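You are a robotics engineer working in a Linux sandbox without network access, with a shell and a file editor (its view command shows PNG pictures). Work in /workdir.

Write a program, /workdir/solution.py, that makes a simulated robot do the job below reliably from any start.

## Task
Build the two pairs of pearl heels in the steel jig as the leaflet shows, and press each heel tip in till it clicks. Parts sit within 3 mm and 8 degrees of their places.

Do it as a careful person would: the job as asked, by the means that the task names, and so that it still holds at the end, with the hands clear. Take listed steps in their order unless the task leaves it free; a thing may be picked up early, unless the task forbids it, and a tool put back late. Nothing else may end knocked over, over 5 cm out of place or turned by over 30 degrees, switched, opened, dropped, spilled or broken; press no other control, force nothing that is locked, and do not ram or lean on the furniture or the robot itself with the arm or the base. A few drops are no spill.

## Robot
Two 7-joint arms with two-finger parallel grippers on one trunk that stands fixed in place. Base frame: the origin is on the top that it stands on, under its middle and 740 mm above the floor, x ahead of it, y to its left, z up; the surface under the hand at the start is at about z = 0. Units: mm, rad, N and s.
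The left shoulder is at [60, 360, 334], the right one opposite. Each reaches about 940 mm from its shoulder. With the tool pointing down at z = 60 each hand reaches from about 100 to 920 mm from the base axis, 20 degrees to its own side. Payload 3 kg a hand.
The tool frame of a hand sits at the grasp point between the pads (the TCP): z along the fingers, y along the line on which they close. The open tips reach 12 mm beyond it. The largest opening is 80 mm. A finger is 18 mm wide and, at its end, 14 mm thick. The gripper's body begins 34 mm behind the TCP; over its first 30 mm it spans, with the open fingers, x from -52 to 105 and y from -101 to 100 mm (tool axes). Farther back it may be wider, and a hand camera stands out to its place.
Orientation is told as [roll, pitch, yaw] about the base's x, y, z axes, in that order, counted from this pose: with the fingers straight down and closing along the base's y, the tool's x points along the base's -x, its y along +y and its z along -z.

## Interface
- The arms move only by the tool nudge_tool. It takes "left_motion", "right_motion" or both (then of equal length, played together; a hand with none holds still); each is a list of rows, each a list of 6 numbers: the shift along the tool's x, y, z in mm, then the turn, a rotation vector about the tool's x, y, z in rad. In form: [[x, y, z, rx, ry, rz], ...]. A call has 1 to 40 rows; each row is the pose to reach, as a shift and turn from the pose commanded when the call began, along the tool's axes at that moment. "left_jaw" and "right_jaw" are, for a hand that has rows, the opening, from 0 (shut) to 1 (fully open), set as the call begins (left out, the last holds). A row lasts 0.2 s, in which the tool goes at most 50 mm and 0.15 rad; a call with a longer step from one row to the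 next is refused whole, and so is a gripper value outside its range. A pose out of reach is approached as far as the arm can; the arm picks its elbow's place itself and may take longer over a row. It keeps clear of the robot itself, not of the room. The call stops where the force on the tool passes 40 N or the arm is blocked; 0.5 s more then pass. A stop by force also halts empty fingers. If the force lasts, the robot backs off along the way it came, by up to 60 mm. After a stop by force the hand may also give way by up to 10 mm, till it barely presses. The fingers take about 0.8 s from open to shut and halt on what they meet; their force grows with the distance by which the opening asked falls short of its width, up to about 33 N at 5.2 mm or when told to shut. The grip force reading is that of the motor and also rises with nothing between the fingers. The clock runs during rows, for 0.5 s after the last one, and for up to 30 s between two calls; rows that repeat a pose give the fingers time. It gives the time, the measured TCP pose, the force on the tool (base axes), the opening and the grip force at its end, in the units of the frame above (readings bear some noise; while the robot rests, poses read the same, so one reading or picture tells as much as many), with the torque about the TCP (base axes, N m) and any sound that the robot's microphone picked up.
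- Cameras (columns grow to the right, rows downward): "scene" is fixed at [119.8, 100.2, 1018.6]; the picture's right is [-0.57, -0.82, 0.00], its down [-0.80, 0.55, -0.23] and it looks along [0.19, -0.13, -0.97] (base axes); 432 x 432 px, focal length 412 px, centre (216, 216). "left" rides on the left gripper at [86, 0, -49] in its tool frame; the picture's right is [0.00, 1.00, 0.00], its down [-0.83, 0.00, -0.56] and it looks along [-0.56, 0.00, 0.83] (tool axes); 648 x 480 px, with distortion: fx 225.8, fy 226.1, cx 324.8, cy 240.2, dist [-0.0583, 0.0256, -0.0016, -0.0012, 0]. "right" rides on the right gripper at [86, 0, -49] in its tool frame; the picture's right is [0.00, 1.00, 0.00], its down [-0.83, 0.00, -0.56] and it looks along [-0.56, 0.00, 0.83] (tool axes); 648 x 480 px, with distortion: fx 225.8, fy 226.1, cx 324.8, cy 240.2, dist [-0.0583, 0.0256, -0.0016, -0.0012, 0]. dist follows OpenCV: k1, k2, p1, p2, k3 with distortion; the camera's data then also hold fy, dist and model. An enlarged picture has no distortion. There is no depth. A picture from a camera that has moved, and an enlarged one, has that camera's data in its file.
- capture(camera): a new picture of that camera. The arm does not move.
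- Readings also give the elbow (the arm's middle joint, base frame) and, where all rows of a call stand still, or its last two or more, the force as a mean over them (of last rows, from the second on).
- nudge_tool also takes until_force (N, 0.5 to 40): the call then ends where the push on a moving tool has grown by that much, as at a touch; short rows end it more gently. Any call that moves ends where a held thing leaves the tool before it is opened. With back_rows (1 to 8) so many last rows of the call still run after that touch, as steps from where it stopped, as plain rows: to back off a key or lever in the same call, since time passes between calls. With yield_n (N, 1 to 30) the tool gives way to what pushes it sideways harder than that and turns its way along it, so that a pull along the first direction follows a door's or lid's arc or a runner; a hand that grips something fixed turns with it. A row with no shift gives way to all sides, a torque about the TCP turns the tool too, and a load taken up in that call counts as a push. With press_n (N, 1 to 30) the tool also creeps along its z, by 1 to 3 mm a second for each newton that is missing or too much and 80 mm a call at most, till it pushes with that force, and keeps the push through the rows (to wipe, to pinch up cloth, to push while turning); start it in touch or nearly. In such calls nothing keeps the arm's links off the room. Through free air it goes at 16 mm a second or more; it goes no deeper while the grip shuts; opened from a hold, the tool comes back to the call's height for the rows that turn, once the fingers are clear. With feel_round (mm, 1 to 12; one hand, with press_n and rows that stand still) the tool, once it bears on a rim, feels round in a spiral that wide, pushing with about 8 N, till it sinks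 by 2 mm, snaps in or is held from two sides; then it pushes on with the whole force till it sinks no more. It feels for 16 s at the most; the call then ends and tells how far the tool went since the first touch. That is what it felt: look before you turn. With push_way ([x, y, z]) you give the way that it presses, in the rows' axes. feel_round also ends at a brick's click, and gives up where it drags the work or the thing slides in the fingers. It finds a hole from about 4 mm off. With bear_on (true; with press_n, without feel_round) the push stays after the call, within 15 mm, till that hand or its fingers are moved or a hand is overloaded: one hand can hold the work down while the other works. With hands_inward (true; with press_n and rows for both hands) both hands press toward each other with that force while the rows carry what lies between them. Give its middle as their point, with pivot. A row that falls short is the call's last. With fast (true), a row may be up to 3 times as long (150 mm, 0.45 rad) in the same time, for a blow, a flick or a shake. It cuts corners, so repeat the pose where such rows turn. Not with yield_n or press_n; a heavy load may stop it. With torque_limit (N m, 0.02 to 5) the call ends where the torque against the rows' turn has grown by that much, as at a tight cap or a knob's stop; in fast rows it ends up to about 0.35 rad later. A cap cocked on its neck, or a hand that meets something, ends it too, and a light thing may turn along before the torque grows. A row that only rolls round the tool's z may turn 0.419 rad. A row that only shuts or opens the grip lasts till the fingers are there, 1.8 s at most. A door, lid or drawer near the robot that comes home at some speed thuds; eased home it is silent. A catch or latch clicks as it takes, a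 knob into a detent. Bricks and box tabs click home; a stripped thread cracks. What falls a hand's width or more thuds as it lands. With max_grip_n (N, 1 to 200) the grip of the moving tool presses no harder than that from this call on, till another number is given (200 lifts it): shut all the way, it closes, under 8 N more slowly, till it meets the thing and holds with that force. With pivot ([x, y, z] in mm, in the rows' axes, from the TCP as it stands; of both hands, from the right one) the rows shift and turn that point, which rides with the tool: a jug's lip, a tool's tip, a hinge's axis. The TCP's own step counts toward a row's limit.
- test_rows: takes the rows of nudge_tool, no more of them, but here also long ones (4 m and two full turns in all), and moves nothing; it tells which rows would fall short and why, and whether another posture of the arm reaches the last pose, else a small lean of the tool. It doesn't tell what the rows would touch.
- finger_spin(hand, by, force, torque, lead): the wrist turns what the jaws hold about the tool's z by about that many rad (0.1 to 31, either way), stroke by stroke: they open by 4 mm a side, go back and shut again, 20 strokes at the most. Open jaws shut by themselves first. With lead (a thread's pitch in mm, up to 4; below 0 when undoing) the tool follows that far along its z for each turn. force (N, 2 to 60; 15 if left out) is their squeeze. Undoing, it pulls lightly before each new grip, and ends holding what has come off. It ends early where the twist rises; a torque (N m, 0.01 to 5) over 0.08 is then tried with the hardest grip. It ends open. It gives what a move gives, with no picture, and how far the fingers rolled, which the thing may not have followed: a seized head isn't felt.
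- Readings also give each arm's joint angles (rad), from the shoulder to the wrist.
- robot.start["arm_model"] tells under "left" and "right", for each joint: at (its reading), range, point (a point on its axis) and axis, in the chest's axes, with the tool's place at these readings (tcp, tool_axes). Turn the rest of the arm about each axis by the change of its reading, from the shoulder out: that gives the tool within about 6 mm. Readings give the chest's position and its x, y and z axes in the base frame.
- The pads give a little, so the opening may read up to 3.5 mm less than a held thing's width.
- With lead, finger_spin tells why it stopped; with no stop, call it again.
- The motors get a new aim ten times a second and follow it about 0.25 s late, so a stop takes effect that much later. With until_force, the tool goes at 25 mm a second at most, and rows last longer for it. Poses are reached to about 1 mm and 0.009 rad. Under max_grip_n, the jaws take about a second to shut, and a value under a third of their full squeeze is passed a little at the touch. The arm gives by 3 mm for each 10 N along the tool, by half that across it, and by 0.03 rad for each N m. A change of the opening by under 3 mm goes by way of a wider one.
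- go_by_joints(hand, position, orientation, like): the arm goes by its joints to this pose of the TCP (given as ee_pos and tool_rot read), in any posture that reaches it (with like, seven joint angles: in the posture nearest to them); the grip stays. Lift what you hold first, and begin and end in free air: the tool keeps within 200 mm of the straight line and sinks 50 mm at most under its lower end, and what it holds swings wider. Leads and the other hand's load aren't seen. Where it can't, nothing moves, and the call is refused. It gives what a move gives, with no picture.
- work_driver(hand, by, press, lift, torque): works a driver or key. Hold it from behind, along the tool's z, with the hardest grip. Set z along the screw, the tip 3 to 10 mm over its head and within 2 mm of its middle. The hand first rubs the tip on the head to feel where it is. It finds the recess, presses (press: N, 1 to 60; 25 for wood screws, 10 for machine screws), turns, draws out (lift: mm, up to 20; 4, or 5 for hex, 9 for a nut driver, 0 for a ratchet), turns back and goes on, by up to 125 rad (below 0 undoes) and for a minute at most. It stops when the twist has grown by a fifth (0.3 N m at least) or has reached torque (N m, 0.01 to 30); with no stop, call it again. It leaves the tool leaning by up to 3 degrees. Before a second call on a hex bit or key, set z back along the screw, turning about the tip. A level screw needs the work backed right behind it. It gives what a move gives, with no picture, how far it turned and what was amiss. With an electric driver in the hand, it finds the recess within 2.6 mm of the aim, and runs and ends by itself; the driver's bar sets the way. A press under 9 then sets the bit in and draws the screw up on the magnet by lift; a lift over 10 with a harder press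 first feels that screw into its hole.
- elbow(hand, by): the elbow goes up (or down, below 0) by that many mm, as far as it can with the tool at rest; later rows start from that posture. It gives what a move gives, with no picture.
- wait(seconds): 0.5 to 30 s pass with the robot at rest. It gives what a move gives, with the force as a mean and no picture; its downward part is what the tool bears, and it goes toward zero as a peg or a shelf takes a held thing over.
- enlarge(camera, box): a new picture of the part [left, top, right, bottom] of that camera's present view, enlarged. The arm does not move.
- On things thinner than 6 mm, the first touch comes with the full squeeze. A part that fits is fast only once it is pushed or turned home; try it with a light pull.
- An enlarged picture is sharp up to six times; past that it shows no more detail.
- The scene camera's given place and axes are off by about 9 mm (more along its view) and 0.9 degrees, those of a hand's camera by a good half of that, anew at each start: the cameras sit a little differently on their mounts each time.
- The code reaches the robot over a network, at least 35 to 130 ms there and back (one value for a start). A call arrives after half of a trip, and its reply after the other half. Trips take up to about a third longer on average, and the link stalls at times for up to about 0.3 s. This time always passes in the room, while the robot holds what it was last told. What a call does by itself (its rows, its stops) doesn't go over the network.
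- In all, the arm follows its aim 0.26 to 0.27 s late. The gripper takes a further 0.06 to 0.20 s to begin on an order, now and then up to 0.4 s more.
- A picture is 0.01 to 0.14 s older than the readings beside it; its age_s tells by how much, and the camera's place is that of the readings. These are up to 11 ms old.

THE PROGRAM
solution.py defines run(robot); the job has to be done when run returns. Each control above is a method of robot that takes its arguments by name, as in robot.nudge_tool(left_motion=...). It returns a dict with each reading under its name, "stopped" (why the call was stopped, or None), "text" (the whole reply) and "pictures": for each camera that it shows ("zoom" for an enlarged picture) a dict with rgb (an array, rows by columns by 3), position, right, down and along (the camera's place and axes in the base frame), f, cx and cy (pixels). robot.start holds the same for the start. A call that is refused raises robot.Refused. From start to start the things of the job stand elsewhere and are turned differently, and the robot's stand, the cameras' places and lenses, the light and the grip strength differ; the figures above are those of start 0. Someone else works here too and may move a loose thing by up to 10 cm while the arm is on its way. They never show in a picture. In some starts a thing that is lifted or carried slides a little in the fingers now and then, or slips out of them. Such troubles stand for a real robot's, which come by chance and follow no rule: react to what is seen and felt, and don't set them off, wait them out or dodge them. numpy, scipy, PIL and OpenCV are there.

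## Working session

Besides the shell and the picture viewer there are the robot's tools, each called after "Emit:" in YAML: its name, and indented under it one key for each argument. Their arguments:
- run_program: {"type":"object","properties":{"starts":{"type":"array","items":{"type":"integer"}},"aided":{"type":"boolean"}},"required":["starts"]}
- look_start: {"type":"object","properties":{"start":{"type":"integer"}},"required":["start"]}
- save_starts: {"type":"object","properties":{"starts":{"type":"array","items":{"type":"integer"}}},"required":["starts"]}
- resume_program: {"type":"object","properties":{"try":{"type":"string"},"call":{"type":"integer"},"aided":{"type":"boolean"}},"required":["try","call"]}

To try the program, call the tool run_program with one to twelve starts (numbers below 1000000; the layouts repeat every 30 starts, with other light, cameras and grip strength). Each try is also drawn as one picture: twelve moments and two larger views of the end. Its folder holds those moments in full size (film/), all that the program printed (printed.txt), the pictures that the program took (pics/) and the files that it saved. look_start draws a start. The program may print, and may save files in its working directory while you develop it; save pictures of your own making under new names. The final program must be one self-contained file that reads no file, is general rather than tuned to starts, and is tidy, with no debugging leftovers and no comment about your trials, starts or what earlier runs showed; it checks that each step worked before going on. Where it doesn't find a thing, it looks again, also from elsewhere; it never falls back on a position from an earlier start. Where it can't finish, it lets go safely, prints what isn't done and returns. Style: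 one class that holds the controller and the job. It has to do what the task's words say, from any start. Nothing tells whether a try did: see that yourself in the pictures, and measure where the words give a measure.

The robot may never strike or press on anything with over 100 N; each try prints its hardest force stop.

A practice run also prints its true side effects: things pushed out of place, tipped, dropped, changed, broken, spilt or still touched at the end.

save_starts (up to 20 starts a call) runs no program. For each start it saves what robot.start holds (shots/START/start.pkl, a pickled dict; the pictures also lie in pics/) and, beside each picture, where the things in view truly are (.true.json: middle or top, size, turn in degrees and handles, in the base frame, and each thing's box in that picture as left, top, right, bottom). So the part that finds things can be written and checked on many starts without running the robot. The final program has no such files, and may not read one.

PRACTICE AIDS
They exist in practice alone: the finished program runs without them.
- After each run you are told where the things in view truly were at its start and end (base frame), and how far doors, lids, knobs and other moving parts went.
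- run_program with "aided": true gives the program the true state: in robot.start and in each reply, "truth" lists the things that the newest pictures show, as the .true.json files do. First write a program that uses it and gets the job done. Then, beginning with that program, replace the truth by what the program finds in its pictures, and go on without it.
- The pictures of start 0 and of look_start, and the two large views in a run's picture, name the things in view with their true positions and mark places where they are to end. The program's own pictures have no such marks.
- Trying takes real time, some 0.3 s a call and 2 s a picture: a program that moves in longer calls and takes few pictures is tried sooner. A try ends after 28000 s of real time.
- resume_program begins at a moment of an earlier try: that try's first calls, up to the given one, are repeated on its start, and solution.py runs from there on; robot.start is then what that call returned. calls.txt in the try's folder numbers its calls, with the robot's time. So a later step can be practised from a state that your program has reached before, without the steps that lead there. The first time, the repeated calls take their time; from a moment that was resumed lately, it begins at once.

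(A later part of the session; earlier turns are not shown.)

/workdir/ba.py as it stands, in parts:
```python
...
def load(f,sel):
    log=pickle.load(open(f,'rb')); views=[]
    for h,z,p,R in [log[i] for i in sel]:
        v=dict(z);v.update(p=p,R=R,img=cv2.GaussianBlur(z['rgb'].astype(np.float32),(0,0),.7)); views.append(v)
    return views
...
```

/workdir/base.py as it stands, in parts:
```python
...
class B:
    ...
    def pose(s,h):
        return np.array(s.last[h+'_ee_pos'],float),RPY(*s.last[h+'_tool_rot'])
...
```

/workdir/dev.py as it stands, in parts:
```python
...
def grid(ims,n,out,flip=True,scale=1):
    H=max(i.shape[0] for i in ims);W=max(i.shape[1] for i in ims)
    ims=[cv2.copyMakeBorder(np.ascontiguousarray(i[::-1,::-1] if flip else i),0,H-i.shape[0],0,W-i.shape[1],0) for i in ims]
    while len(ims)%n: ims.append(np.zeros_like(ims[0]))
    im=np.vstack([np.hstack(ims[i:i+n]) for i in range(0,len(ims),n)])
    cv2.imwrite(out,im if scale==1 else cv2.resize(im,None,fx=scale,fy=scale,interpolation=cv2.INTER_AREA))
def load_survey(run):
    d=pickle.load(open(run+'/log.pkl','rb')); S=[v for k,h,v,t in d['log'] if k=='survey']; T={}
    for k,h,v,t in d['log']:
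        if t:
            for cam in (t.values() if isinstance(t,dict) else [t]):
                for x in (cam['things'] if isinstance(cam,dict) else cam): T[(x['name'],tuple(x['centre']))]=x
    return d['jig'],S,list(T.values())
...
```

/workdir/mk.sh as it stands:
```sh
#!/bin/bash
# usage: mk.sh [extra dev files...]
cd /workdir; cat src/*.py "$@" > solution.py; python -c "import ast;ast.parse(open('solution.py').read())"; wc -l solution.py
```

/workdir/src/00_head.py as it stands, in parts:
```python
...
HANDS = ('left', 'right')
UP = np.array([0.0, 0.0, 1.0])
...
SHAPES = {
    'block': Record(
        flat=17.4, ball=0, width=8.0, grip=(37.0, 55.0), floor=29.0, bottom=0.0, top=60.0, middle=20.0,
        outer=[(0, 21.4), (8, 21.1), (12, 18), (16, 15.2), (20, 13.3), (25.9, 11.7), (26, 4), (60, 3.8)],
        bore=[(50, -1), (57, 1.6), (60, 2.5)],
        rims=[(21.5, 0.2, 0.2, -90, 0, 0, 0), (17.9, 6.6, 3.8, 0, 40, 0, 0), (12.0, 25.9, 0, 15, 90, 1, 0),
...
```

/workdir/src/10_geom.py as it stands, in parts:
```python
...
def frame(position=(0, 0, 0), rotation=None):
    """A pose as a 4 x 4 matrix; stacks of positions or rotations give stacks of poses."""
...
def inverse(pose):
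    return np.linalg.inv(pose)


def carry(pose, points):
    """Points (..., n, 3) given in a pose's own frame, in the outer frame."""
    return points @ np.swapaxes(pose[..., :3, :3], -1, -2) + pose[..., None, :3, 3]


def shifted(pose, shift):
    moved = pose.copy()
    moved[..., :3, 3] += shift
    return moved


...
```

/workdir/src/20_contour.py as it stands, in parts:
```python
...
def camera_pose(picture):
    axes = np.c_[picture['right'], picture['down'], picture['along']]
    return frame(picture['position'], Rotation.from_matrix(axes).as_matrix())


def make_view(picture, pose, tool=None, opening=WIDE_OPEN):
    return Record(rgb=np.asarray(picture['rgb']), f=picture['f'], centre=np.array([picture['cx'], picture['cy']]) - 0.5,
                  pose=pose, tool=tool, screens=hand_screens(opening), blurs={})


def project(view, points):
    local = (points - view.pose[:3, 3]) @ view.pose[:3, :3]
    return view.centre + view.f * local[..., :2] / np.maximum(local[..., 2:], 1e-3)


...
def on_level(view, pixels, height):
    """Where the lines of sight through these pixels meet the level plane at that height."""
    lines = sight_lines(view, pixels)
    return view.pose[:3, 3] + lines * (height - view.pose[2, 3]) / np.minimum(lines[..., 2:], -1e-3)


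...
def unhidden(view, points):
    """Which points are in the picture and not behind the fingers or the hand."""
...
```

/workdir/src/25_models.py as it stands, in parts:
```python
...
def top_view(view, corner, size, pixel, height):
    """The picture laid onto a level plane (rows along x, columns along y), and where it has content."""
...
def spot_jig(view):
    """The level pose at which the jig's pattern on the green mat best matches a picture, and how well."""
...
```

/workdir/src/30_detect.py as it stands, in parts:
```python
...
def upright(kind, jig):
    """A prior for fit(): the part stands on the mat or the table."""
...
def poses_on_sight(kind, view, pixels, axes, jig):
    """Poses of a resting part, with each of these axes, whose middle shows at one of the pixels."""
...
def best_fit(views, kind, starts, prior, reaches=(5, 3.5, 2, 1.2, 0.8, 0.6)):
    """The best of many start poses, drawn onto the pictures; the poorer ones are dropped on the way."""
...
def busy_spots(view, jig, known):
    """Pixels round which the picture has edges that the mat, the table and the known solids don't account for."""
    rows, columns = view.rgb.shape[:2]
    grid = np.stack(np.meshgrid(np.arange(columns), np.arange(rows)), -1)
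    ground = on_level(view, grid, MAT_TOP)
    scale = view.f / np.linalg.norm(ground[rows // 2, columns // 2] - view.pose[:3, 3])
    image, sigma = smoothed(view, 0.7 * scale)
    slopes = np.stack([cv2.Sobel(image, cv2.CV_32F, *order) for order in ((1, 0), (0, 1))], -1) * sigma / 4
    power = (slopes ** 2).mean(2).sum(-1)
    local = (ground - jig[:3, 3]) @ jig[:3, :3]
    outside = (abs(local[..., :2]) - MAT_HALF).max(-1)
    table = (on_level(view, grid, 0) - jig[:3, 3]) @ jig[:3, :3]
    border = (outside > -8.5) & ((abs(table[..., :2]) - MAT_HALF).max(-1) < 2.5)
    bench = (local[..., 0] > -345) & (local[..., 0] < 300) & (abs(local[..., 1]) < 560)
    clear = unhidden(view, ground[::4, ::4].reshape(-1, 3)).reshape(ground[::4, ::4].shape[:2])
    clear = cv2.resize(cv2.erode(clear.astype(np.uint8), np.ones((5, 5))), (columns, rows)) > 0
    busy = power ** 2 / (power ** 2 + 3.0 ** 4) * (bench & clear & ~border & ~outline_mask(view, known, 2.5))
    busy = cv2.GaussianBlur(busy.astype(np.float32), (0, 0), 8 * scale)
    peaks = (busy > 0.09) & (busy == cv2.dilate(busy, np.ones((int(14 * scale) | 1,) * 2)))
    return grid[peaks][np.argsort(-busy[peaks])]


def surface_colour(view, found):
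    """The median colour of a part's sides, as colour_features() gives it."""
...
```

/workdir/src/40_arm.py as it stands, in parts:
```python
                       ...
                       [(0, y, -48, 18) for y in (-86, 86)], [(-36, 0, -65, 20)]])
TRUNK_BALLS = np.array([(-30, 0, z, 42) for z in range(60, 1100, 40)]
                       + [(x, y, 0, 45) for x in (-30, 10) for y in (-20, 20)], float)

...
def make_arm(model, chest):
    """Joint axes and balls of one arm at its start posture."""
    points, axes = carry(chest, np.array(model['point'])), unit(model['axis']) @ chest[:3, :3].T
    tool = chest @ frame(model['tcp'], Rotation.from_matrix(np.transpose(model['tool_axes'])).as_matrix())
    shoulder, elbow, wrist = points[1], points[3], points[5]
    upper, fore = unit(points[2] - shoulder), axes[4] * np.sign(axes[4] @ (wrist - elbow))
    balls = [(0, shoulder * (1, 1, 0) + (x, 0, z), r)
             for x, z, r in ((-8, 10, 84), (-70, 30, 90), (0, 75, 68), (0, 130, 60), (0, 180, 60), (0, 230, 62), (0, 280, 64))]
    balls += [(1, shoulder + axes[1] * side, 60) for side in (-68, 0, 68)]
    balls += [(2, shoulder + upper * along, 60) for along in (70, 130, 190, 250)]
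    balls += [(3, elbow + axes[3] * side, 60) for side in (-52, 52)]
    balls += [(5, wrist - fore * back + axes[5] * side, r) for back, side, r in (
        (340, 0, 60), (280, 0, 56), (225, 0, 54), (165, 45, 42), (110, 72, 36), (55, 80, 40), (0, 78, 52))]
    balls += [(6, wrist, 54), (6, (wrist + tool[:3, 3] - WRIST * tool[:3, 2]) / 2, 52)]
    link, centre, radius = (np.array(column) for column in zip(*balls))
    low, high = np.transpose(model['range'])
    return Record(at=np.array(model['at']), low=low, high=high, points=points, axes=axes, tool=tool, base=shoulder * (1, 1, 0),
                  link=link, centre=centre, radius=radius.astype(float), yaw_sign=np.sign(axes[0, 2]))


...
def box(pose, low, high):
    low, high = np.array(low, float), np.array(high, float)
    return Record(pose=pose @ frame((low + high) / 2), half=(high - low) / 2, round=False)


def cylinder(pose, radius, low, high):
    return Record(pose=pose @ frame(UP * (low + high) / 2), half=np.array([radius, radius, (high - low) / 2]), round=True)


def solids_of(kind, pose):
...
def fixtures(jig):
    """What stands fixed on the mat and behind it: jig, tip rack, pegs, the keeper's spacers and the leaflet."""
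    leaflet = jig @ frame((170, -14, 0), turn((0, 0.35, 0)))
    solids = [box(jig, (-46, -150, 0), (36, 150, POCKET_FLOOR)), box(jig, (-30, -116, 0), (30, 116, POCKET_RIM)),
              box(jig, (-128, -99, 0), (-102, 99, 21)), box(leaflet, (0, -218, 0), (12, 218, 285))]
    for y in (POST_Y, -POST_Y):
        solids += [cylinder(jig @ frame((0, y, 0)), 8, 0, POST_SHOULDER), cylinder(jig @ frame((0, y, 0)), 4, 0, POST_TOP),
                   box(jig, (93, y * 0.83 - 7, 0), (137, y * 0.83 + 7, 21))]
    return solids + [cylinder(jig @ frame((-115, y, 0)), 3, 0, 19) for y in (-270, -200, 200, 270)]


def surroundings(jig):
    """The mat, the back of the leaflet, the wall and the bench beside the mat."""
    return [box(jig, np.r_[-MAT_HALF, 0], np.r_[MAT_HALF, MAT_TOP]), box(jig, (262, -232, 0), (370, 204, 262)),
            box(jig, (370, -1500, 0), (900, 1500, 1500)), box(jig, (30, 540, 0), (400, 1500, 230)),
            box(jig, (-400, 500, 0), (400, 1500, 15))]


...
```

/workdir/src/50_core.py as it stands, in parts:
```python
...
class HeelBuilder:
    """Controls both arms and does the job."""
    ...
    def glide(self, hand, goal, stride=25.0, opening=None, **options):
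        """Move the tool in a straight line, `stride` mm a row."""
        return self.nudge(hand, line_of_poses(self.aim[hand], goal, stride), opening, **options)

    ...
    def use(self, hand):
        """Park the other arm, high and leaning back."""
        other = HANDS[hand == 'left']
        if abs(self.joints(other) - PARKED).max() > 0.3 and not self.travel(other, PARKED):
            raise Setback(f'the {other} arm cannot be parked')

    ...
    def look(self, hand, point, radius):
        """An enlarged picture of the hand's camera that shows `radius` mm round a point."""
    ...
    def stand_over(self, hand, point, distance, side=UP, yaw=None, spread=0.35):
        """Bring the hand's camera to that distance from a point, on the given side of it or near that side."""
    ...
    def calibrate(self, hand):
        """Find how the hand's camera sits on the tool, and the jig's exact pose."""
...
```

View /workdir/v/a.png

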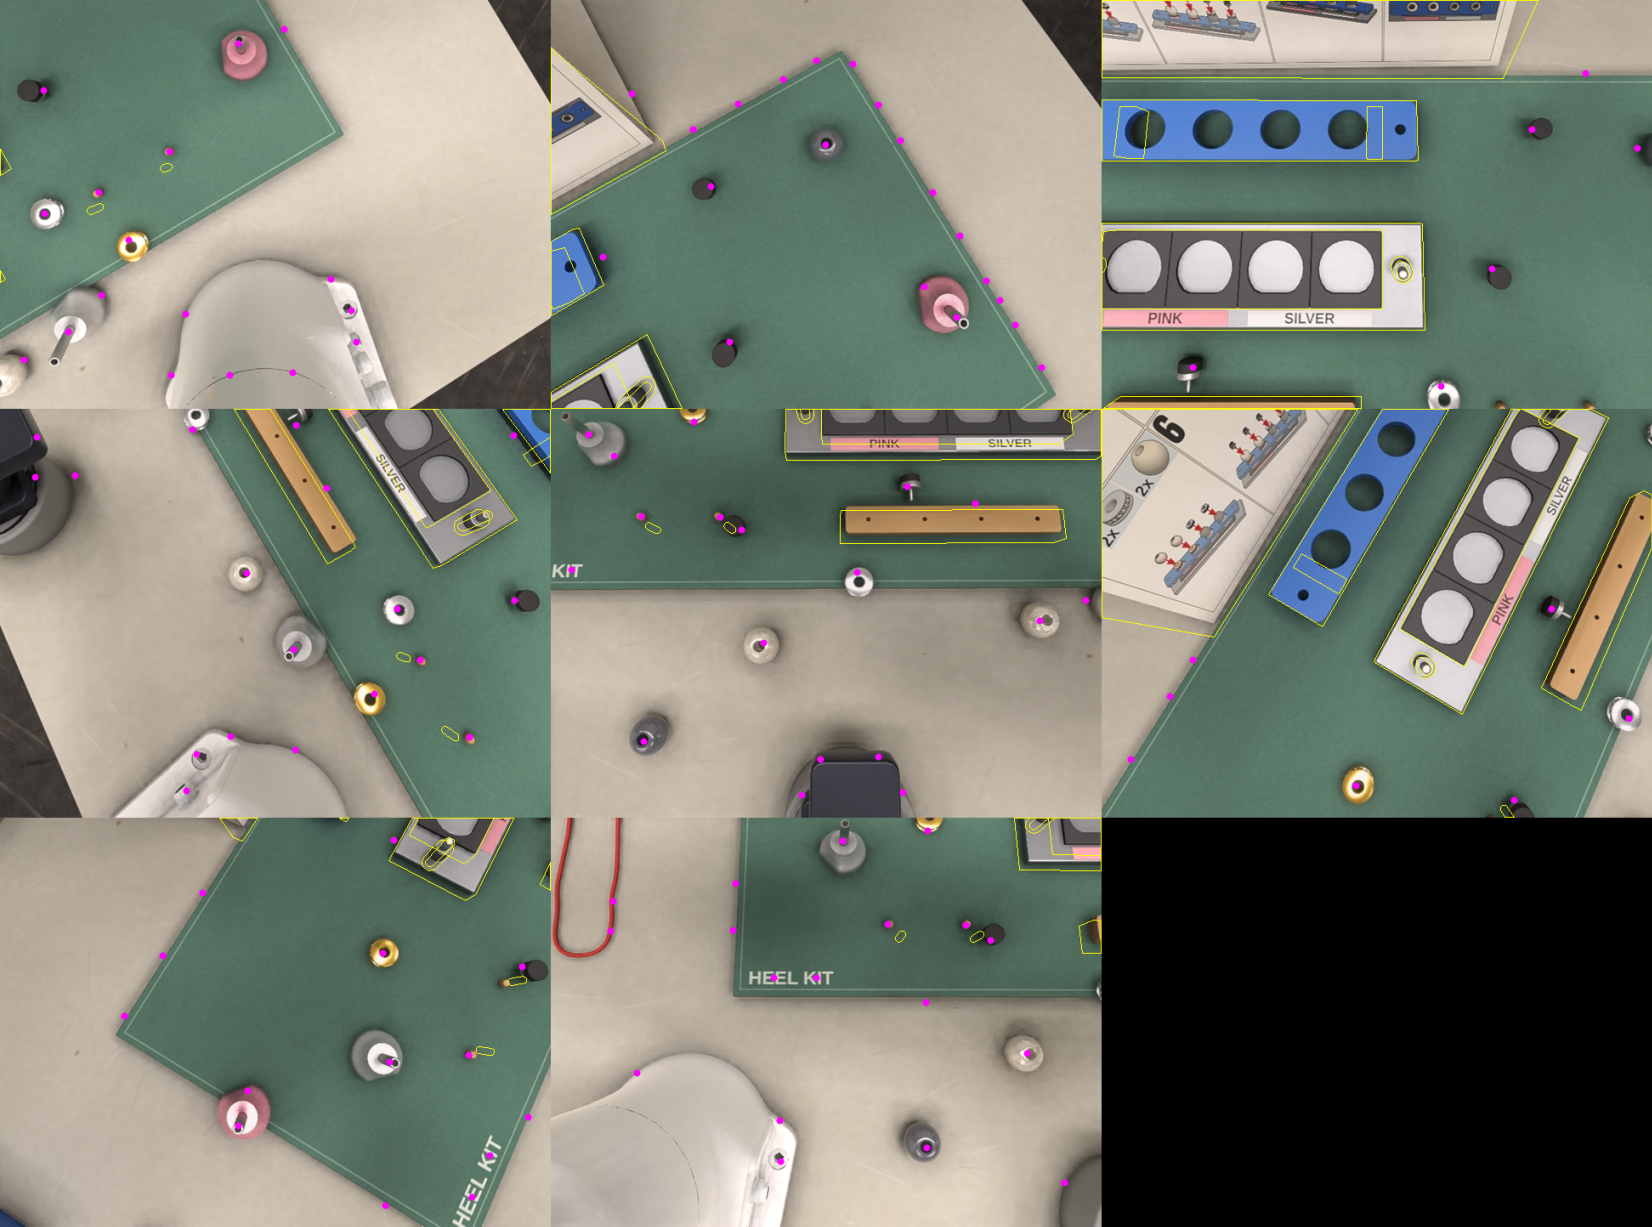

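```bash
cd /workdir && cat > w/a.py <<'E'
from dev import *
np.set_printoptions(precision=1,suppress=True,linewidth=150)
V=[]
for run in sorted(glob.glob('runs/008*')):
    d=pickle.load(open(run+'/log.pkl','rb'))
    for k,h,v,t in d['log']:
        v.base=v.pose; v.pose=inverse(d['jig'])@v.pose; v.tool=inverse(d['jig'])@v.tool; V.append(v); v.jig=d['jig']
def med(corner,size,px,z,base=False):
    L=[]
    for v in V:
        p=v.pose,v.tool
        if base: v.pose,v.tool=v.jig@v.pose,v.jig@v.tool
        im,ok=top_view(v,corner,size,px,z)
        v.pose,v.tool=p
        if ok.mean()>.3: im[~ok]=np.nan; L.append(im)
    return np.nan_to_num(np.nanmedian(L,0)).astype(np.uint8)[:,:,::-1]
def ticks(im,corner,px,step):
    im=im.copy()
    for i in range(im.shape[0]):
        if abs((corner[0]+i*px)/step-round((corner[0]+i*px)/step))<1e-6: im[i,::4]=(255,0,255)
    for i in range(im.shape[1]):
        if abs((corner[1]+i*px)/step-round((corner[1]+i*px)/step))<1e-6: im[::4,i]=(255,0,255)
    return im
ims=[]
for z in (17,21,25,29,33):
    c=(-130,60); ims.append(ticks(med(c,(50,230),.25,z),c,.25,10))
grid(ims,1,'v/a.png',flip=False)
E
./py w/a.py 2>&1 | grep -v -i warn
```

```text
(no output)
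```

View /workdir/v/a.png

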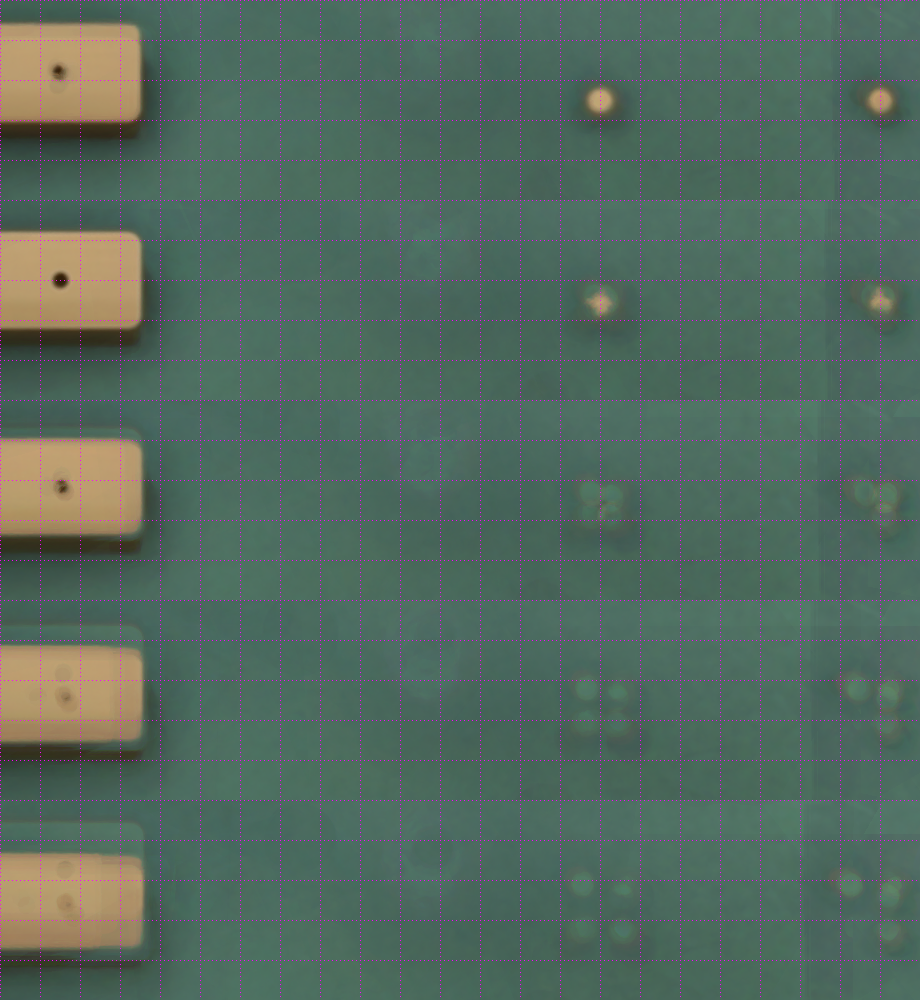

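```bash
cd /workdir && sed -i '/^ims=\[\]/,$d' w/a.py && cp w/a.py w/med.py && cat >> w/a.py <<'E'
ims=[]
c=(-190,-440); a=ticks(med(c,(400,880),.5,9) if 0 else np.hstack([med((-190,y),(400,220),.5,9) for y in (-440,-220,0,220)]),c,.5,20)
c=(-60,-500); b=ticks(np.hstack([med((-60,y),(260,200),.5,3,True) for y in (-500,-300,-100,100,300)]),c,.5,20)
grid([a,b],1,'v/a.png',flip=False,scale=.9)
E
./py w/a.py 2>&1 | grep -v -i warn
```

```text
Still running in the background as job /tmp/bash_jobs.1000/7f30d74df0dc (pid 2139).
```

View /workdir/v/a.png

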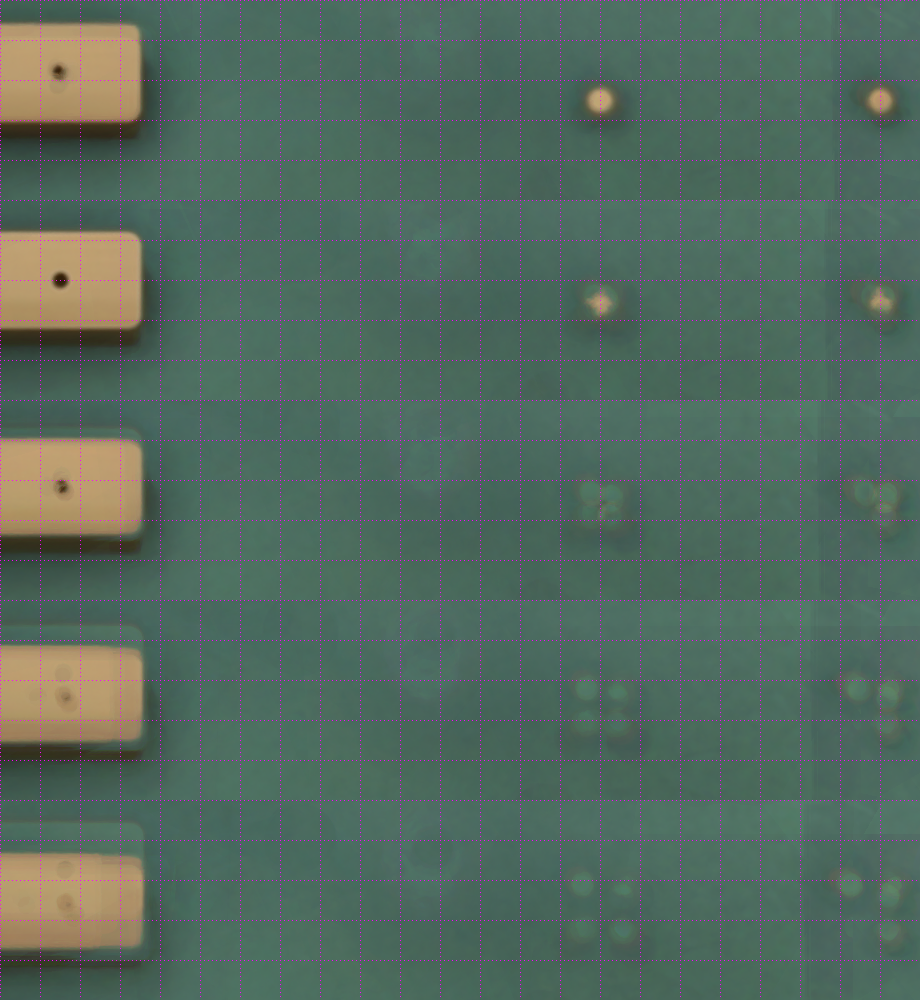

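```bash
kill -- -$(cat /tmp/bash_jobs.1000/7f30d74df0dc/pid); cd /workdir && python - <<'E'
s=open('w/med.py').read()
s=s.replace("    L=[]\n    for v in V:\n","    L=[]\n    for v in V:\n        if len(L)>=9: break\n")
s=s.replace("        im,ok=top_view","        mid=np.array([[corner[0]+size[0]/2,corner[1]+size[1]/2,z]])\n        if not unhidden(v,mid)[0]:\n            v.pose,v.tool=p; continue\n        im,ok=top_view")
s=s.replace("    return np.nan_to_num(np.nanmedian(L,0))","    if not L: return np.zeros((int(size[0]/px),int(size[1]/px),3),np.uint8)\n    return np.nan_to_num(np.ma.median(np.ma.masked_invalid(L),0).filled(0))")
open('w/med.py','w').write(s)
E
cp w/med.py w/a.py; cat >> w/a.py <<'E'
c=(-190,-440); a=ticks(np.vstack([np.hstack([med((x,y),(200,220),1,9) for y in (-440,-220,0,220)]) for x in (-190,10)]),c,1,20)
c=(-40,-500); b=ticks(np.hstack([med((-40,y),(240,200),1,3,True) for y in (-500,-300,-100,100,300)]),c,1,20)
grid([a,b[:,:]],1,'v/a.png',flip=False,scale=1.7)
E
timeout 200 ./py w/a.py 2>&1 | grep -v -i warn
```

```text
bash: kill: (-2139) - No such process
```

View /workdir/v/a.png

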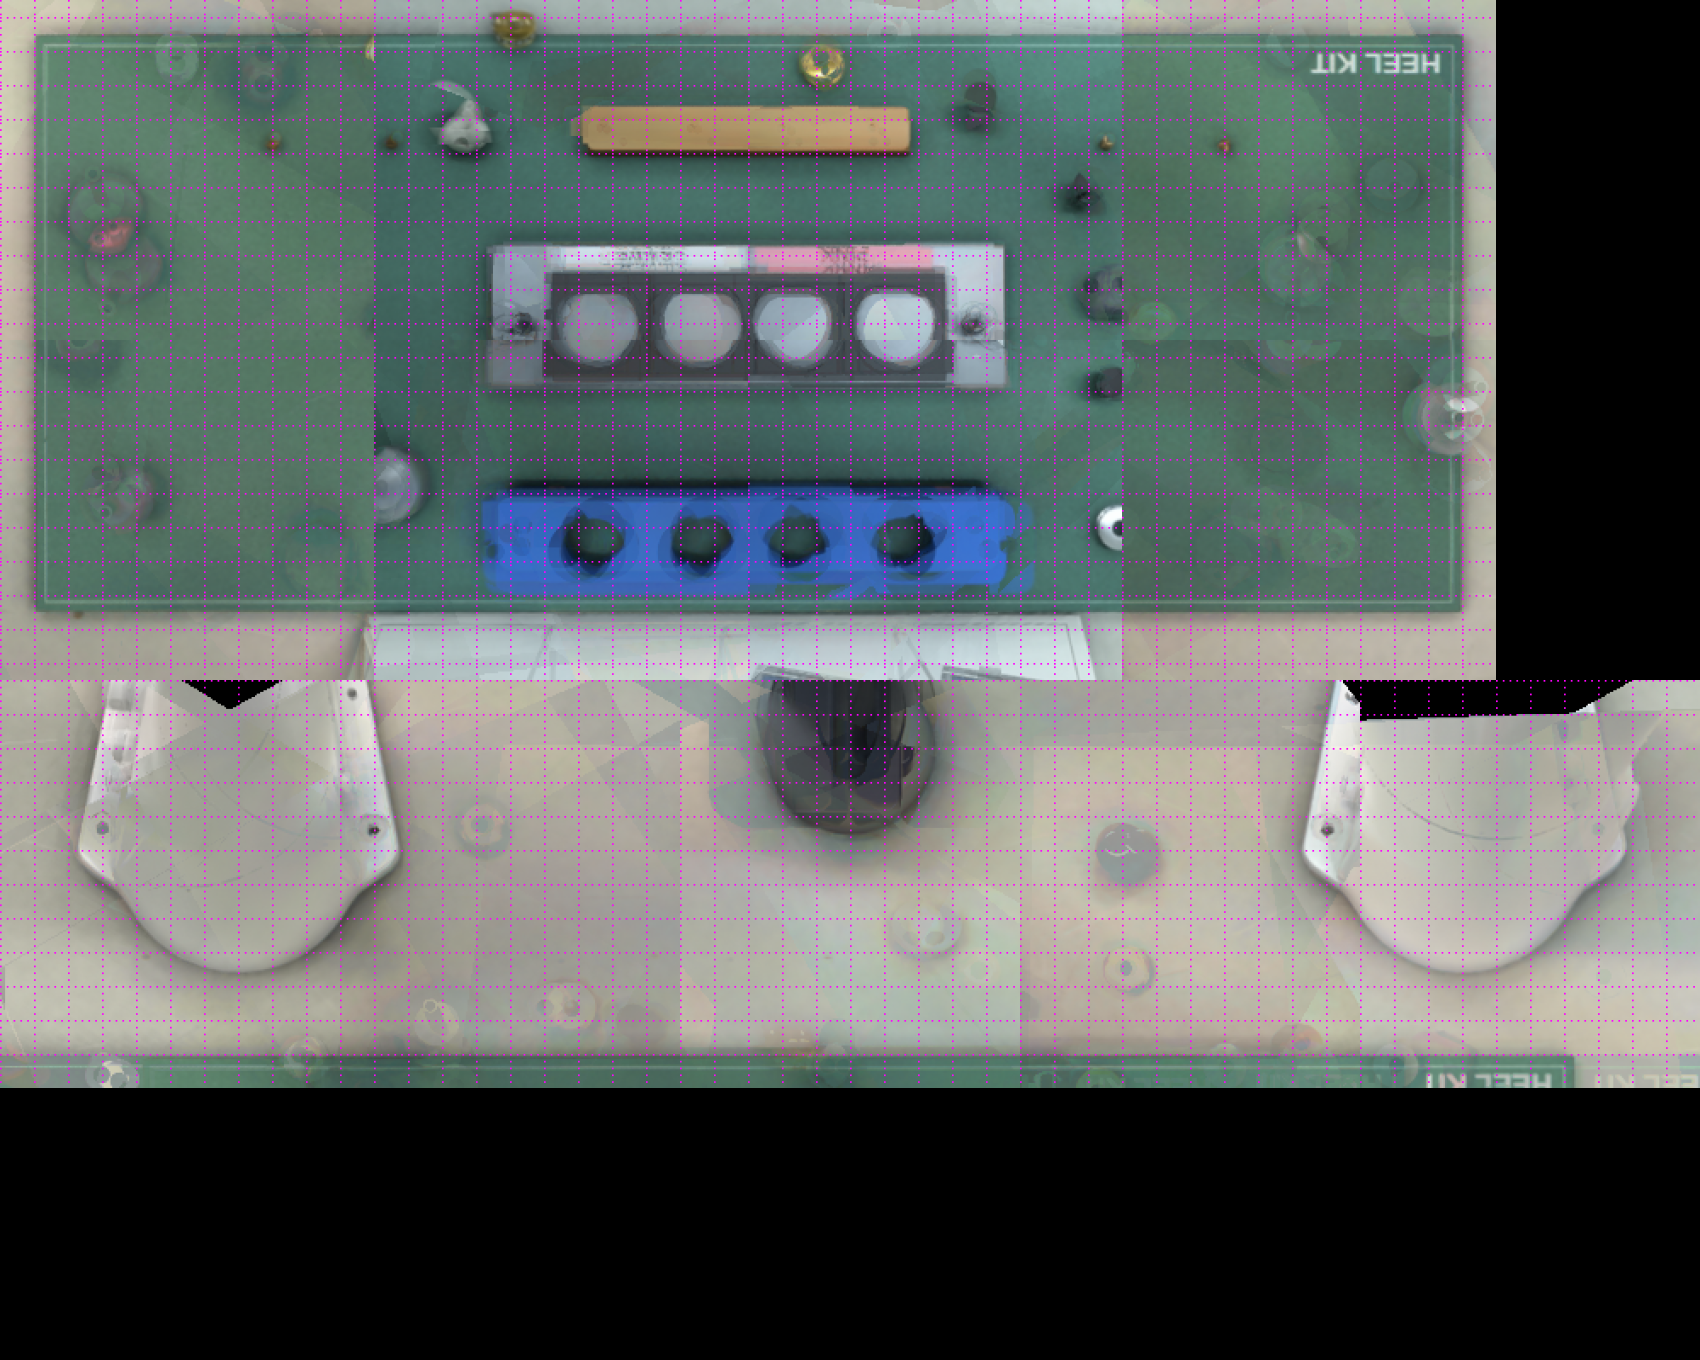

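```bash
cd /workdir && python - <<'E'
s=open('/workdir/src/40_arm.py').read()
s=s.replace("box(jig, (-128, -99, 0), (-102, 99, 21))","box(jig, (-122, -95, 0), (-98, 95, 21))")
s=s.replace("[cylinder(jig @ frame((-115, y, 0)), 3, 0, 19) for y in (-270, -200, 200, 270)]","[cylinder(jig @ frame((-105, y, 0)), 3.2, 0, 17) for y in (-280, -210, 210, 280)]")
s=s.replace('''TRUNK_BALLS = np.array([(-30, 0, z, 42) for z in range(60, 1100, 40)]
                       + [(x, y, 0, 45) for x in (-30, 10) for y in (-20, 20)], float)''','''TRUNK_BALLS = np.array([(0, 0, z, 42) for z in range(60, 1100, 40)] + [(0, 0, 15, 52)], float)''')
s=s.replace('''    balls = [(0, shoulder * (1, 1, 0) + (x, 0, z), r)
             for x, z, r in ((-8, 10, 84), (-70, 30, 90), (0, 75, 68), (0, 130, 60), (0, 180, 60), (0, 230, 62), (0, 280, 64))]
''','''    balls = [(0, shoulder * (1, 1, 0) + (x, 0, z), r)
             for x, z, r in ((-2, 15, 76), (-70, 30, 85), (0, 75, 66), (0, 130, 60), (0, 180, 60), (0, 230, 62), (0, 280, 64))]
    balls += [(0, shoulder * (1, 1, 0) + (x, y, 5), 24) for x in (-5, -35) for y in (-72, 72)]
''')
s=s.replace("def surroundings(jig):",'''def robot_feet(arms):
    return [cylinder(np.eye(4), 52, 0, 20), cylinder(np.eye(4), 42, 0, 150)] + [
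        solid for arm in arms for solid in (cylinder(frame(arm.base), 73, 0, 30), cylinder(frame(arm.base), 60, 0, 200),
                                            box(frame(arm.base), (-150, -95, 0), (20, 95, 20)))]


def surroundings(jig):''')
open('/workdir/src/40_arm.py','w').write(s)
s=open('/workdir/src/30_detect.py').read()
s=s.replace("MAT_HALF).max(-1) < 2.5)","MAT_HALF).max(-1) < 6)")
open('/workdir/src/30_detect.py','w').write(s)
E
cat >> dev.py <<'E'
ARMS=[Record(base=np.array([60.,y,0])) for y in (360,-360)]
KIND={'heel block':'block','crystal ring':'ring','pearl':'pearl','heel tip':'tip','keeper plate':'keeper','heel leaflet':'leaflet'}
def kind_of(name): return [v for k,v in KIND.items() if k in name][0]
E
cat > w/a.py <<'E'
from dev import *
import sys,time
np.set_printoptions(precision=2,suppress=True,linewidth=150)
jig,S,T=load_survey(sys.argv[1]); T=[t for t in T if kind_of(t['name']) in SHAPES]; C=np.array([t['centre'] for t in T])
for v in S:
    known=fixtures(jig)+solids_of('keeper',jig@frame((115,0,25)))+robot_feet(ARMS)
    P=busy_spots(v,jig,known); print('--',len(P))
    for p in P:
        t0=time.time()
        scale = v.f / np.linalg.norm(on_level(v, p, 15) - v.pose[:3, 3])
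        around = p + 7 * scale * np.array([(0, 0), (1, 0), (0.5, 0.87), (-0.5, 0.87), (-1, 0), (-0.5, -0.87), (0.5, -0.87)])
        F=[best_fit([v], k, poses_on_sight(k, v, around, UP[None], jig), upright(k, jig)) for k in SHAPES]
        d=np.linalg.norm(project(v,C)-p,axis=1)/scale; k=d.argmin()
        b=max(F,key=lambda f:f.merit)
        print(('%s t%d'%(T[k]['name'],T[k]['tilt']) if d[k]<30 else '-').ljust(24),' '.join('%s %.2f %3d |'%(f.kind,f.share,f.merit) for f in F),b.kind,b.pose[:2,3]-C[k,:2] if d[k]<30 else '',surface_colour(v,b),'%.2f'%(time.time()-t0))
E
./py w/a.py runs/008_start12
```

```text
Traceback (most recent call last):
  File "/workdir/w/a.py", line 4, in <module>
    jig,S,T=load_survey(sys.argv[1]); T=[t for t in T if kind_of(t['name']) in SHAPES]; C=np.array([t['centre'] for t in T])
                                                         ~~~~~~~^^^^^^^^^^^
  File "/workdir/dev.py", line 33, in kind_of
    def kind_of(name): return [v for k,v in KIND.items() if k in name][0]
                              ~~~~~~~~~~~~~~~~~~~~~~~~~~~~~~~~~~~~~~~~^^^
IndexError: list index out of range
```

```bash
cd /workdir && sed -i "s/if k in name\]\[0\]/if k in name][:1] and [v for k,v in KIND.items() if k in name][0] or name/" dev.py && ./py -c "
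from dev import *
jig,S,T=load_survey('runs/008_start12')
for t in T:
    if kind_of(t['name']) not in SHAPES: print(t)
" && ./py w/a.py runs/008_start12
```

```text
{'name': 'keeper plate', 'centre': [466.0, -96.0, 25.0], 'size': [292.0, 52.0, 8.0], 'yaw': -90.0, 'tilt': 0, 'foot_top_z': [21.0, 29.0]}
{'name': 'heel leaflet', 'centre': [625.0, -111.0, 133.0], 'size': [420.0, 193.0, 265.0], 'yaw': -89.0, 'tilt': 0, 'foot_top_z': [0.0, 265.0]}
{'name': 'heel jig', 'centre': [346.0, -96.0, 28.0], 'size': [300.0, 82.0, 37.0], 'yaw': -90.0, 'tilt': 0, 'foot_top_z': [9.0, 46.0]}
{'name': 'red heater plug', 'centre': [394.0, 446.0, 7.0], 'size': [14.0, 14.0, 48.0], 'yaw': -90.0, 'tilt': 90, 'foot_top_z': [0.0, 14.0]}
-- 8
silver crystal ring t0   block 0.18   9 | ring 0.44  51 | pearl 0.22   7 | tip 0.24   5 | ring [-0.11  0.67] [ 5.27 -0.02 -0.03] 0.62
gold crystal ring t0     block 0.18   9 | ring 0.43  50 | pearl 0.23   8 | tip 0.32   9 | ring [0.07 0.2 ] [ 5.12 -0.02 -0.75] 0.51
white pearl t0           block 0.20   7 | ring 0.14   4 | pearl 0.06   0 | tip 0.16   2 | block [  5.8  -19.42] [ 5.23 -0.03 -0.11] 0.45
pink heel block t0       block 0.61 113 | ring 0.33  29 | pearl 0.22   7 | tip 0.21   4 | block [1.1  2.28] [ 5.   -0.32 -0.13] 0.52
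heel tip t0              block 0.09   2 | ring 0.12   3 | pearl 0.09   1 | tip 0.20   3 | ring [6.29 2.64] [ 4.28  0.15 -0.02] 0.53
silver heel block t15    block 0.12   4 | ring 0.22  13 | pearl 0.15   3 | tip 0.19   3 | ring [-1.35 17.46] [ 5.53 -0.02 -0.03] 0.52
-                        block 0.06   1 | ring 0.10   2 | pearl 0.09   1 | tip 0.11   1 | ring  [ 4.93 -0.03 -0.06] 0.55
-                        block 0.07   1 | ring 0.04   0 | pearl 0.05   0 | tip 0.06   0 | block  [ 5.22 -0.03 -0.09] 0.53
-- 7
pink heel block t0       block 0.64 133 | ring 0.34  31 | pearl 0.19   5 | tip 0.27   7 | block [0.95 1.49] [ 4.95 -0.3  -0.13] 0.55
grey pearl t0            block 0.15   7 | ring 0.24  15 | pearl 0.21   7 | tip 0.22   4 | ring [ 1.88 -1.74] [ 4.68 -0.03  0.01] 0.55
-                        block 0.09   2 | ring 0.17   7 | pearl 0.08   1 | tip 0.16   2 | ring  [ 4.82 -0.3  -0.14] 0.60
heel tip t0              block 0.09   2 | ring 0.15   5 | pearl 0.10   1 | tip 0.54  27 | tip [-0.19 -0.2 ] [ 4.34 -0.03 -0.04] 0.62
heel tip t0              block 0.11   3 | ring 0.16   6 | pearl 0.09   1 | tip 0.54  28 | tip [-0.09 -0.05] [ 4.34 -0.03 -0.04] 0.56
-                        block 0.06   1 | ring 0.04   0 | pearl 0.07   0 | tip 0.10   0 | block  [ 4.94 -0.03 -0.14] 0.57
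-                        block 0.08   1 | ring 0.09   2 | pearl 0.07   0 | tip 0.06   0 | ring  [4.43 0.22 0.06] 0.82
-- 5
heel tip t90             block 0.11   3 | ring 0.16   6 | pearl 0.09   1 | tip 0.26   6 | ring [ 1.73 -1.04] [ 4.32  0.13 -0.03] 0.57
silver crystal ring t0   block 0.26   8 | ring 0.41  38 | pearl 0.25   7 | tip 0.18   2 | ring [-0.6   0.65] [ 5.48 -0.02 -0.02] 0.49
heel tip t0              block 0.09   2 | ring 0.14   5 | pearl 0.09   1 | tip 0.56  31 | tip [0.15 0.58] [ 4.36 -0.03 -0.04] 0.57
heel tip t0              block 0.07   1 | ring 0.13   4 | pearl 0.08   1 | tip 0.57  29 | tip [0.08 0.62] [ 4.27 -0.03 -0.03] 0.50
grey pearl t0            block 0.12   1 | ring 0.09   1 | pearl 0.09   0 | tip 0.13   1 | ring [ 4.79 10.13] [ 4.29  0.22 -0.01] 0.42
-- 10
gold crystal ring t0     block 0.21  12 | ring 0.49  65 | pearl 0.24   9 | tip 0.26   6 | ring [0.9  0.16] [ 4.96 -0.03 -0.85] 0.61
silver crystal ring t0   block 0.18   9 | ring 0.42  48 | pearl 0.27  11 | tip 0.18   3 | ring [0.75 0.58] [ 5.3  -0.02 -0.04] 0.53
white pearl t0           block 0.16   8 | ring 0.24  15 | pearl 0.36  22 | tip 0.24   5 | pearl [0.14 0.38] [ 5.27 -0.04 -0.13] 0.60
silver heel block t15    block 0.22  16 | ring 0.53  75 | pearl 0.15   3 | tip 0.19   3 | ring [ 3.54 -1.17] [ 5.34 -0.03 -0.03] 0.55
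heel tip t0              block 0.10   2 | ring 0.16   6 | pearl 0.12   2 | tip 0.57  30 | tip [0.51 0.81] [ 4.3  -0.03 -0.03] 0.52
-                        block 0.06   0 | ring 0.07   1 | pearl 0.06   0 | tip 0.09   0 | ring  [ 4.24 -0.02  0.08] 0.52
-                        block 0.06   0 | ring 0.02   0 | pearl 0.04   0 | tip 0.05   0 | block  [ 4.99 -0.03 -0.13] 0.55
heel tip t90             block 0.24   7 | ring 0.10   2 | pearl 0.15   1 | tip 0.17   1 | block [ 3.61 -9.33] [ 4.51  0.21 -0.02] 0.52
-                        block 0.07   1 | ring 0.05   0 | pearl 0.08   1 | tip 0.06   0 | block  [4.66 0.23 0.04] 0.54
silver crystal ring t0   block 0.18   5 | ring 0.10   2 | pearl 0.20   4 | tip 0.17   2 | block [ -1.85 -13.22] [ 5.03 -0.01 -0.03] 0.52
-- 14
grey pearl t0            block 0.10   3 | ring 0.15   6 | pearl 0.28  11 | tip 0.21   3 | pearl [ 0.2  -0.53] [ 4.66 -0.03 -0.  ] 0.56
heel tip t90             block 0.12   4 | ring 0.13   4 | pearl 0.19   5 | tip 0.17   2 | pearl [-2.98  0.01] [ 4.15  0.19 -0.03] 0.57
white pearl t0           block 0.16   7 | ring 0.20  11 | pearl 0.36  20 | tip 0.19   3 | pearl [-0.86  0.09] [ 5.2  -0.04 -0.13] 0.55
white pearl t0           block 0.10   3 | ring 0.21  11 | pearl 0.42  26 | tip 0.20   3 | pearl [-0.18 -1.17] [ 5.1  -0.04 -0.14] 0.56
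silver heel block t0     block 0.43  55 | ring 0.36  32 | pearl 0.18   5 | tip 0.12   1 | block [-2.22  0.89] [ 4.92  0.   -0.04] 0.57
-                        block 0.20   6 | ring 0.16   5 | pearl 0.12   2 | tip 0.23   4 | block  [ 4.68  0.23 -0.01] 0.52
-                        block 0.08   1 | ring 0.10   2 | pearl 0.08   0 | tip 0.13   1 | ring  [ 4.87 -0.   -0.04] 0.58
silver crystal ring t0   block 0.12   4 | ring 0.48  62 | pearl 0.14   3 | tip 0.24   5 | ring [-0.5 -0.8] [ 5.19 -0.02 -0.03] 0.54
heel tip t0              block 0.10   2 | ring 0.14   5 | pearl 0.11   2 | tip 0.57  32 | tip [-1.04 -0.46] [ 4.09 -0.04 -0.04] 0.55
gold crystal ring t0     block 0.22   5 | ring 0.26  12 | pearl 0.14   1 | tip 0.22   3 | ring [-4.11 -2.1 ] [ 4.83 -0.02 -0.43] 0.46
-                        block 0.15   2 | ring 0.11   2 | pearl 0.13   1 | tip 0.15   1 | block  [ 4.77 -0.02 -0.12] 0.47
-                        block 0.11   3 | ring 0.10   2 | pearl 0.08   0 | tip 0.21   4 | tip  [ 4.9  -0.12 -0.49] 0.54
-                        block 0.08   1 | ring 0.05   0 | pearl 0.07   0 | tip 0.20   4 | tip  [ 4.17 -0.03  0.07] 0.55
-                        block 0.06   1 | ring 0.07   1 | pearl 0.06   0 | tip 0.06   0 | ring  [ 4.67 -0.03 -0.14] 0.55
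-- 5
gold crystal ring t0     block 0.20  11 | ring 0.48  64 | pearl 0.26  10 | tip 0.29   7 | ring [-0.26  0.76] [ 4.94 -0.03 -0.84] 0.55
heel tip t90             block 0.11   3 | ring 0.13   4 | pearl 0.12   2 | tip 0.21   3 | ring [1.72 0.65] [ 4.26  0.13 -0.03] 0.53
silver crystal ring t0   block 0.15   5 | ring 0.43  49 | pearl 0.18   4 | tip 0.17   2 | ring [-0.53  0.15] [ 5.45 -0.02 -0.02] 0.49
silver crystal ring t0   block 0.20   9 | ring 0.14   5 | pearl 0.24   8 | tip 0.19   3 | block [14.84  2.18] [ 4.72  0.22 -0.01] 0.49
heel tip t0              block 0.11   1 | ring 0.09   1 | pearl 0.09   0 | tip 0.17   1 | tip [ 7.43 -1.47] [ 4.03  0.21 -0.02] 0.45
-- 8
gold crystal ring t0     block 0.22  14 | ring 0.42  46 | pearl 0.22   7 | tip 0.25   6 | ring [-0.3  -0.42] [ 5.01 -0.03 -0.8 ] 0.54
-                        block 0.08   1 | ring 0.17   8 | pearl 0.15   3 | tip 0.17   2 | ring  [ 4.8   0.18 -0.02] 0.54
silver heel block t0     block 0.54  86 | ring 0.35  33 | pearl 0.19   5 | tip 0.26   6 | block [-1.29  0.65] [ 4.92  0.01 -0.04] 0.54
-                        block 0.07   1 | ring 0.13   4 | pearl 0.15   3 | tip 0.18   3 | ring  [ 4.76  0.23 -0.01] 0.54
heel tip t0              block 0.13   3 | ring 0.10   2 | pearl 0.13   2 | tip 0.60  32 | tip [-0.18 -0.61] [ 4.09 -0.03 -0.05] 0.49
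pink heel block t0       block 0.52  89 | ring 0.28  21 | pearl 0.19   5 | tip 0.23   5 | block [ 1.5  -2.58] [ 4.99 -0.3  -0.13] 0.54
pink heel block t0       block 0.08   2 | ring 0.14   5 | pearl 0.08   0 | tip 0.14   1 | ring [ -0.   -11.99] [ 4.92 -0.32 -0.13] 0.54
-                        block 0.07   1 | ring 0.06   0 | pearl 0.06   0 | tip 0.12   1 | tip  [ 5.08 -0.01 -0.01] 0.52
-- 9
grey pearl t0            block 0.08   1 | ring 0.17   8 | pearl 0.29  13 | tip 0.23   5 | pearl [ 0.98 -0.07] [ 4.73 -0.03 -0.01] 0.56
-                        block 0.13   4 | ring 0.18   8 | pearl 0.14   3 | tip 0.17   2 | ring  [ 4.6   0.19 -0.03] 0.56
-                        block 0.16   7 | ring 0.18   8 | pearl 0.10   1 | tip 0.22   4 | ring  [ 4.63  0.21 -0.02] 0.58
white pearl t0           block 0.09   2 | ring 0.14   5 | pearl 0.41  25 | tip 0.18   2 | pearl [-0.15  0.45] [ 5.16 -0.04 -0.15] 0.55
-                        block 0.07   1 | ring 0.04   0 | pearl 0.07   0 | tip 0.08   0 | block  [ 5.2  -0.03 -0.12] 0.55
-                        block 0.05   0 | ring 0.08   1 | pearl 0.05   0 | tip 0.10   0 | ring  [ 5.19 -0.04 -0.12] 0.58
silver heel block t0     block 0.47  71 | ring 0.36  35 | pearl 0.20   6 | tip 0.22   4 | block [-1.56  1.64] [ 4.9   0.01 -0.04] 0.57
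heel tip t0              block 0.07   1 | ring 0.12   4 | pearl 0.08   1 | tip 0.54  25 | tip [-0.1   0.45] [ 4.15 -0.03 -0.04] 0.56
gold crystal ring t0     block 0.24   6 | ring 0.26  12 | pearl 0.14   1 | tip 0.26   4 | ring [-3.42  2.29] [ 5.12  0.01 -0.37] 0.48
```

```bash
cd /workdir && cat > w/spy.py <<'E'


import pickle, time, io, sys
np.set_printoptions(precision=3, suppress=True, linewidth=200)
LOGF = open('log.txt', 'w')
def log(*a): print(*a, file=LOGF, flush=True)
class Spy:
    def __init__(s, robot):
        s.r, s.start, s.Refused, s.n, s.truth, s.all = robot, robot.start, robot.Refused, 0, None, {}
    def __getattr__(s, name):
        def call(**kw):
            s.n += 1
            try: r = getattr(s.r, name)(**kw)
            except s.r.Refused as e:
                log(s.n, name, 'REFUSED', e, {k: (np.round(v, 3).tolist() if k != 'hand' else v) for k, v in kw.items() if 'motion' not in k}); raise
            s.truth = r.get('truth')
            if name == 'test_rows' and 'short' in r['text']: log(s.n, r['text'])
            if name in ('go_by_joints', 'nudge_tool', 'wait'):
                h = kw.get('hand') or ('left' if 'left_motion' in kw else 'right')
                extra = {k: v for k, v in r.items() if k not in ('t', 'text', 'pictures', 'stopped', 'truth') and not k.startswith(('left', 'right', 'chest'))}
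                log(s.n, name[:5], h[0], 't', r['t'], r[h + '_ee_pos'], r[h + '_tool_rot'], 'F', r[h + '_contact_force'], 'w', r[h + '_width'], r[h + '_finger_force'],
                    {k: (round(v, 2) if isinstance(v, float) else v) for k, v in kw.items() if 'motion' not in k and k not in ('hand', 'position', 'orientation', 'like')} or '', r['stopped'] or '', extra or '')
            return r
        return call
def slim(v):
    return Record(**{**vars(v), 'blurs': {}})
E
cat > w/e1.py <<'E'
def run(robot):
    spy = Spy(robot); b = HeelBuilder(spy); L = []
    pic = robot.start['pictures']['scene']
    score, b.jig = spot_jig(make_view(pic, camera_pose(pic)))
    for h in HANDS:
        b.glide(h, shifted(b.aim[h], UP * max(380 - b.aim[h][2, 3], 0)), 40)
    h = 'left' if b.jig[1, 3] > 0 else 'right'
    b.use(h); b.calibrate(h); jig = b.jig
    known = fixtures(jig) + solids_of('keeper', jig @ frame((115, 0, 25))) + robot_feet(b.arms.values())
    done = []
    for k, y in enumerate((-337, -112, 112, 337)):
        for x in (-190, 55)[::1 - 2 * (k % 2)]:
            p = carry(b.jig, np.array([[x, y, 10.]]))[0]
            ok = b.stand_over(h, p, 340)
            v = b.look(h, p, 175); L.append(('survey', h, slim(v), spy.truth))
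            for px in busy_spots(v, jig, known):
                q = on_level(v, px, 15)
                if abs((q - p)[:2]).max() > 150 or any(np.linalg.norm(q - d) < 28 for d in done): continue
                done.append(q)
                z = slim(b.look(h, q, 45)); z.spot = q; L.append(('zoom', h, z, None))
    p = carry(b.jig, np.array([[115, 0, 25.]]))[0]
    b.stand_over(h, p, 330, (-0.3, 0, 1)); L.append(('keeper', h, slim(b.look(h, p, 190)), None))
    pickle.dump(dict(log=L, jig=b.jig, mount=b.mount), open('log.pkl', 'wb'))
    print(len(done))
E
./mk.sh w/spy.py w/e1.py
```

```text
1135 solution.py
```

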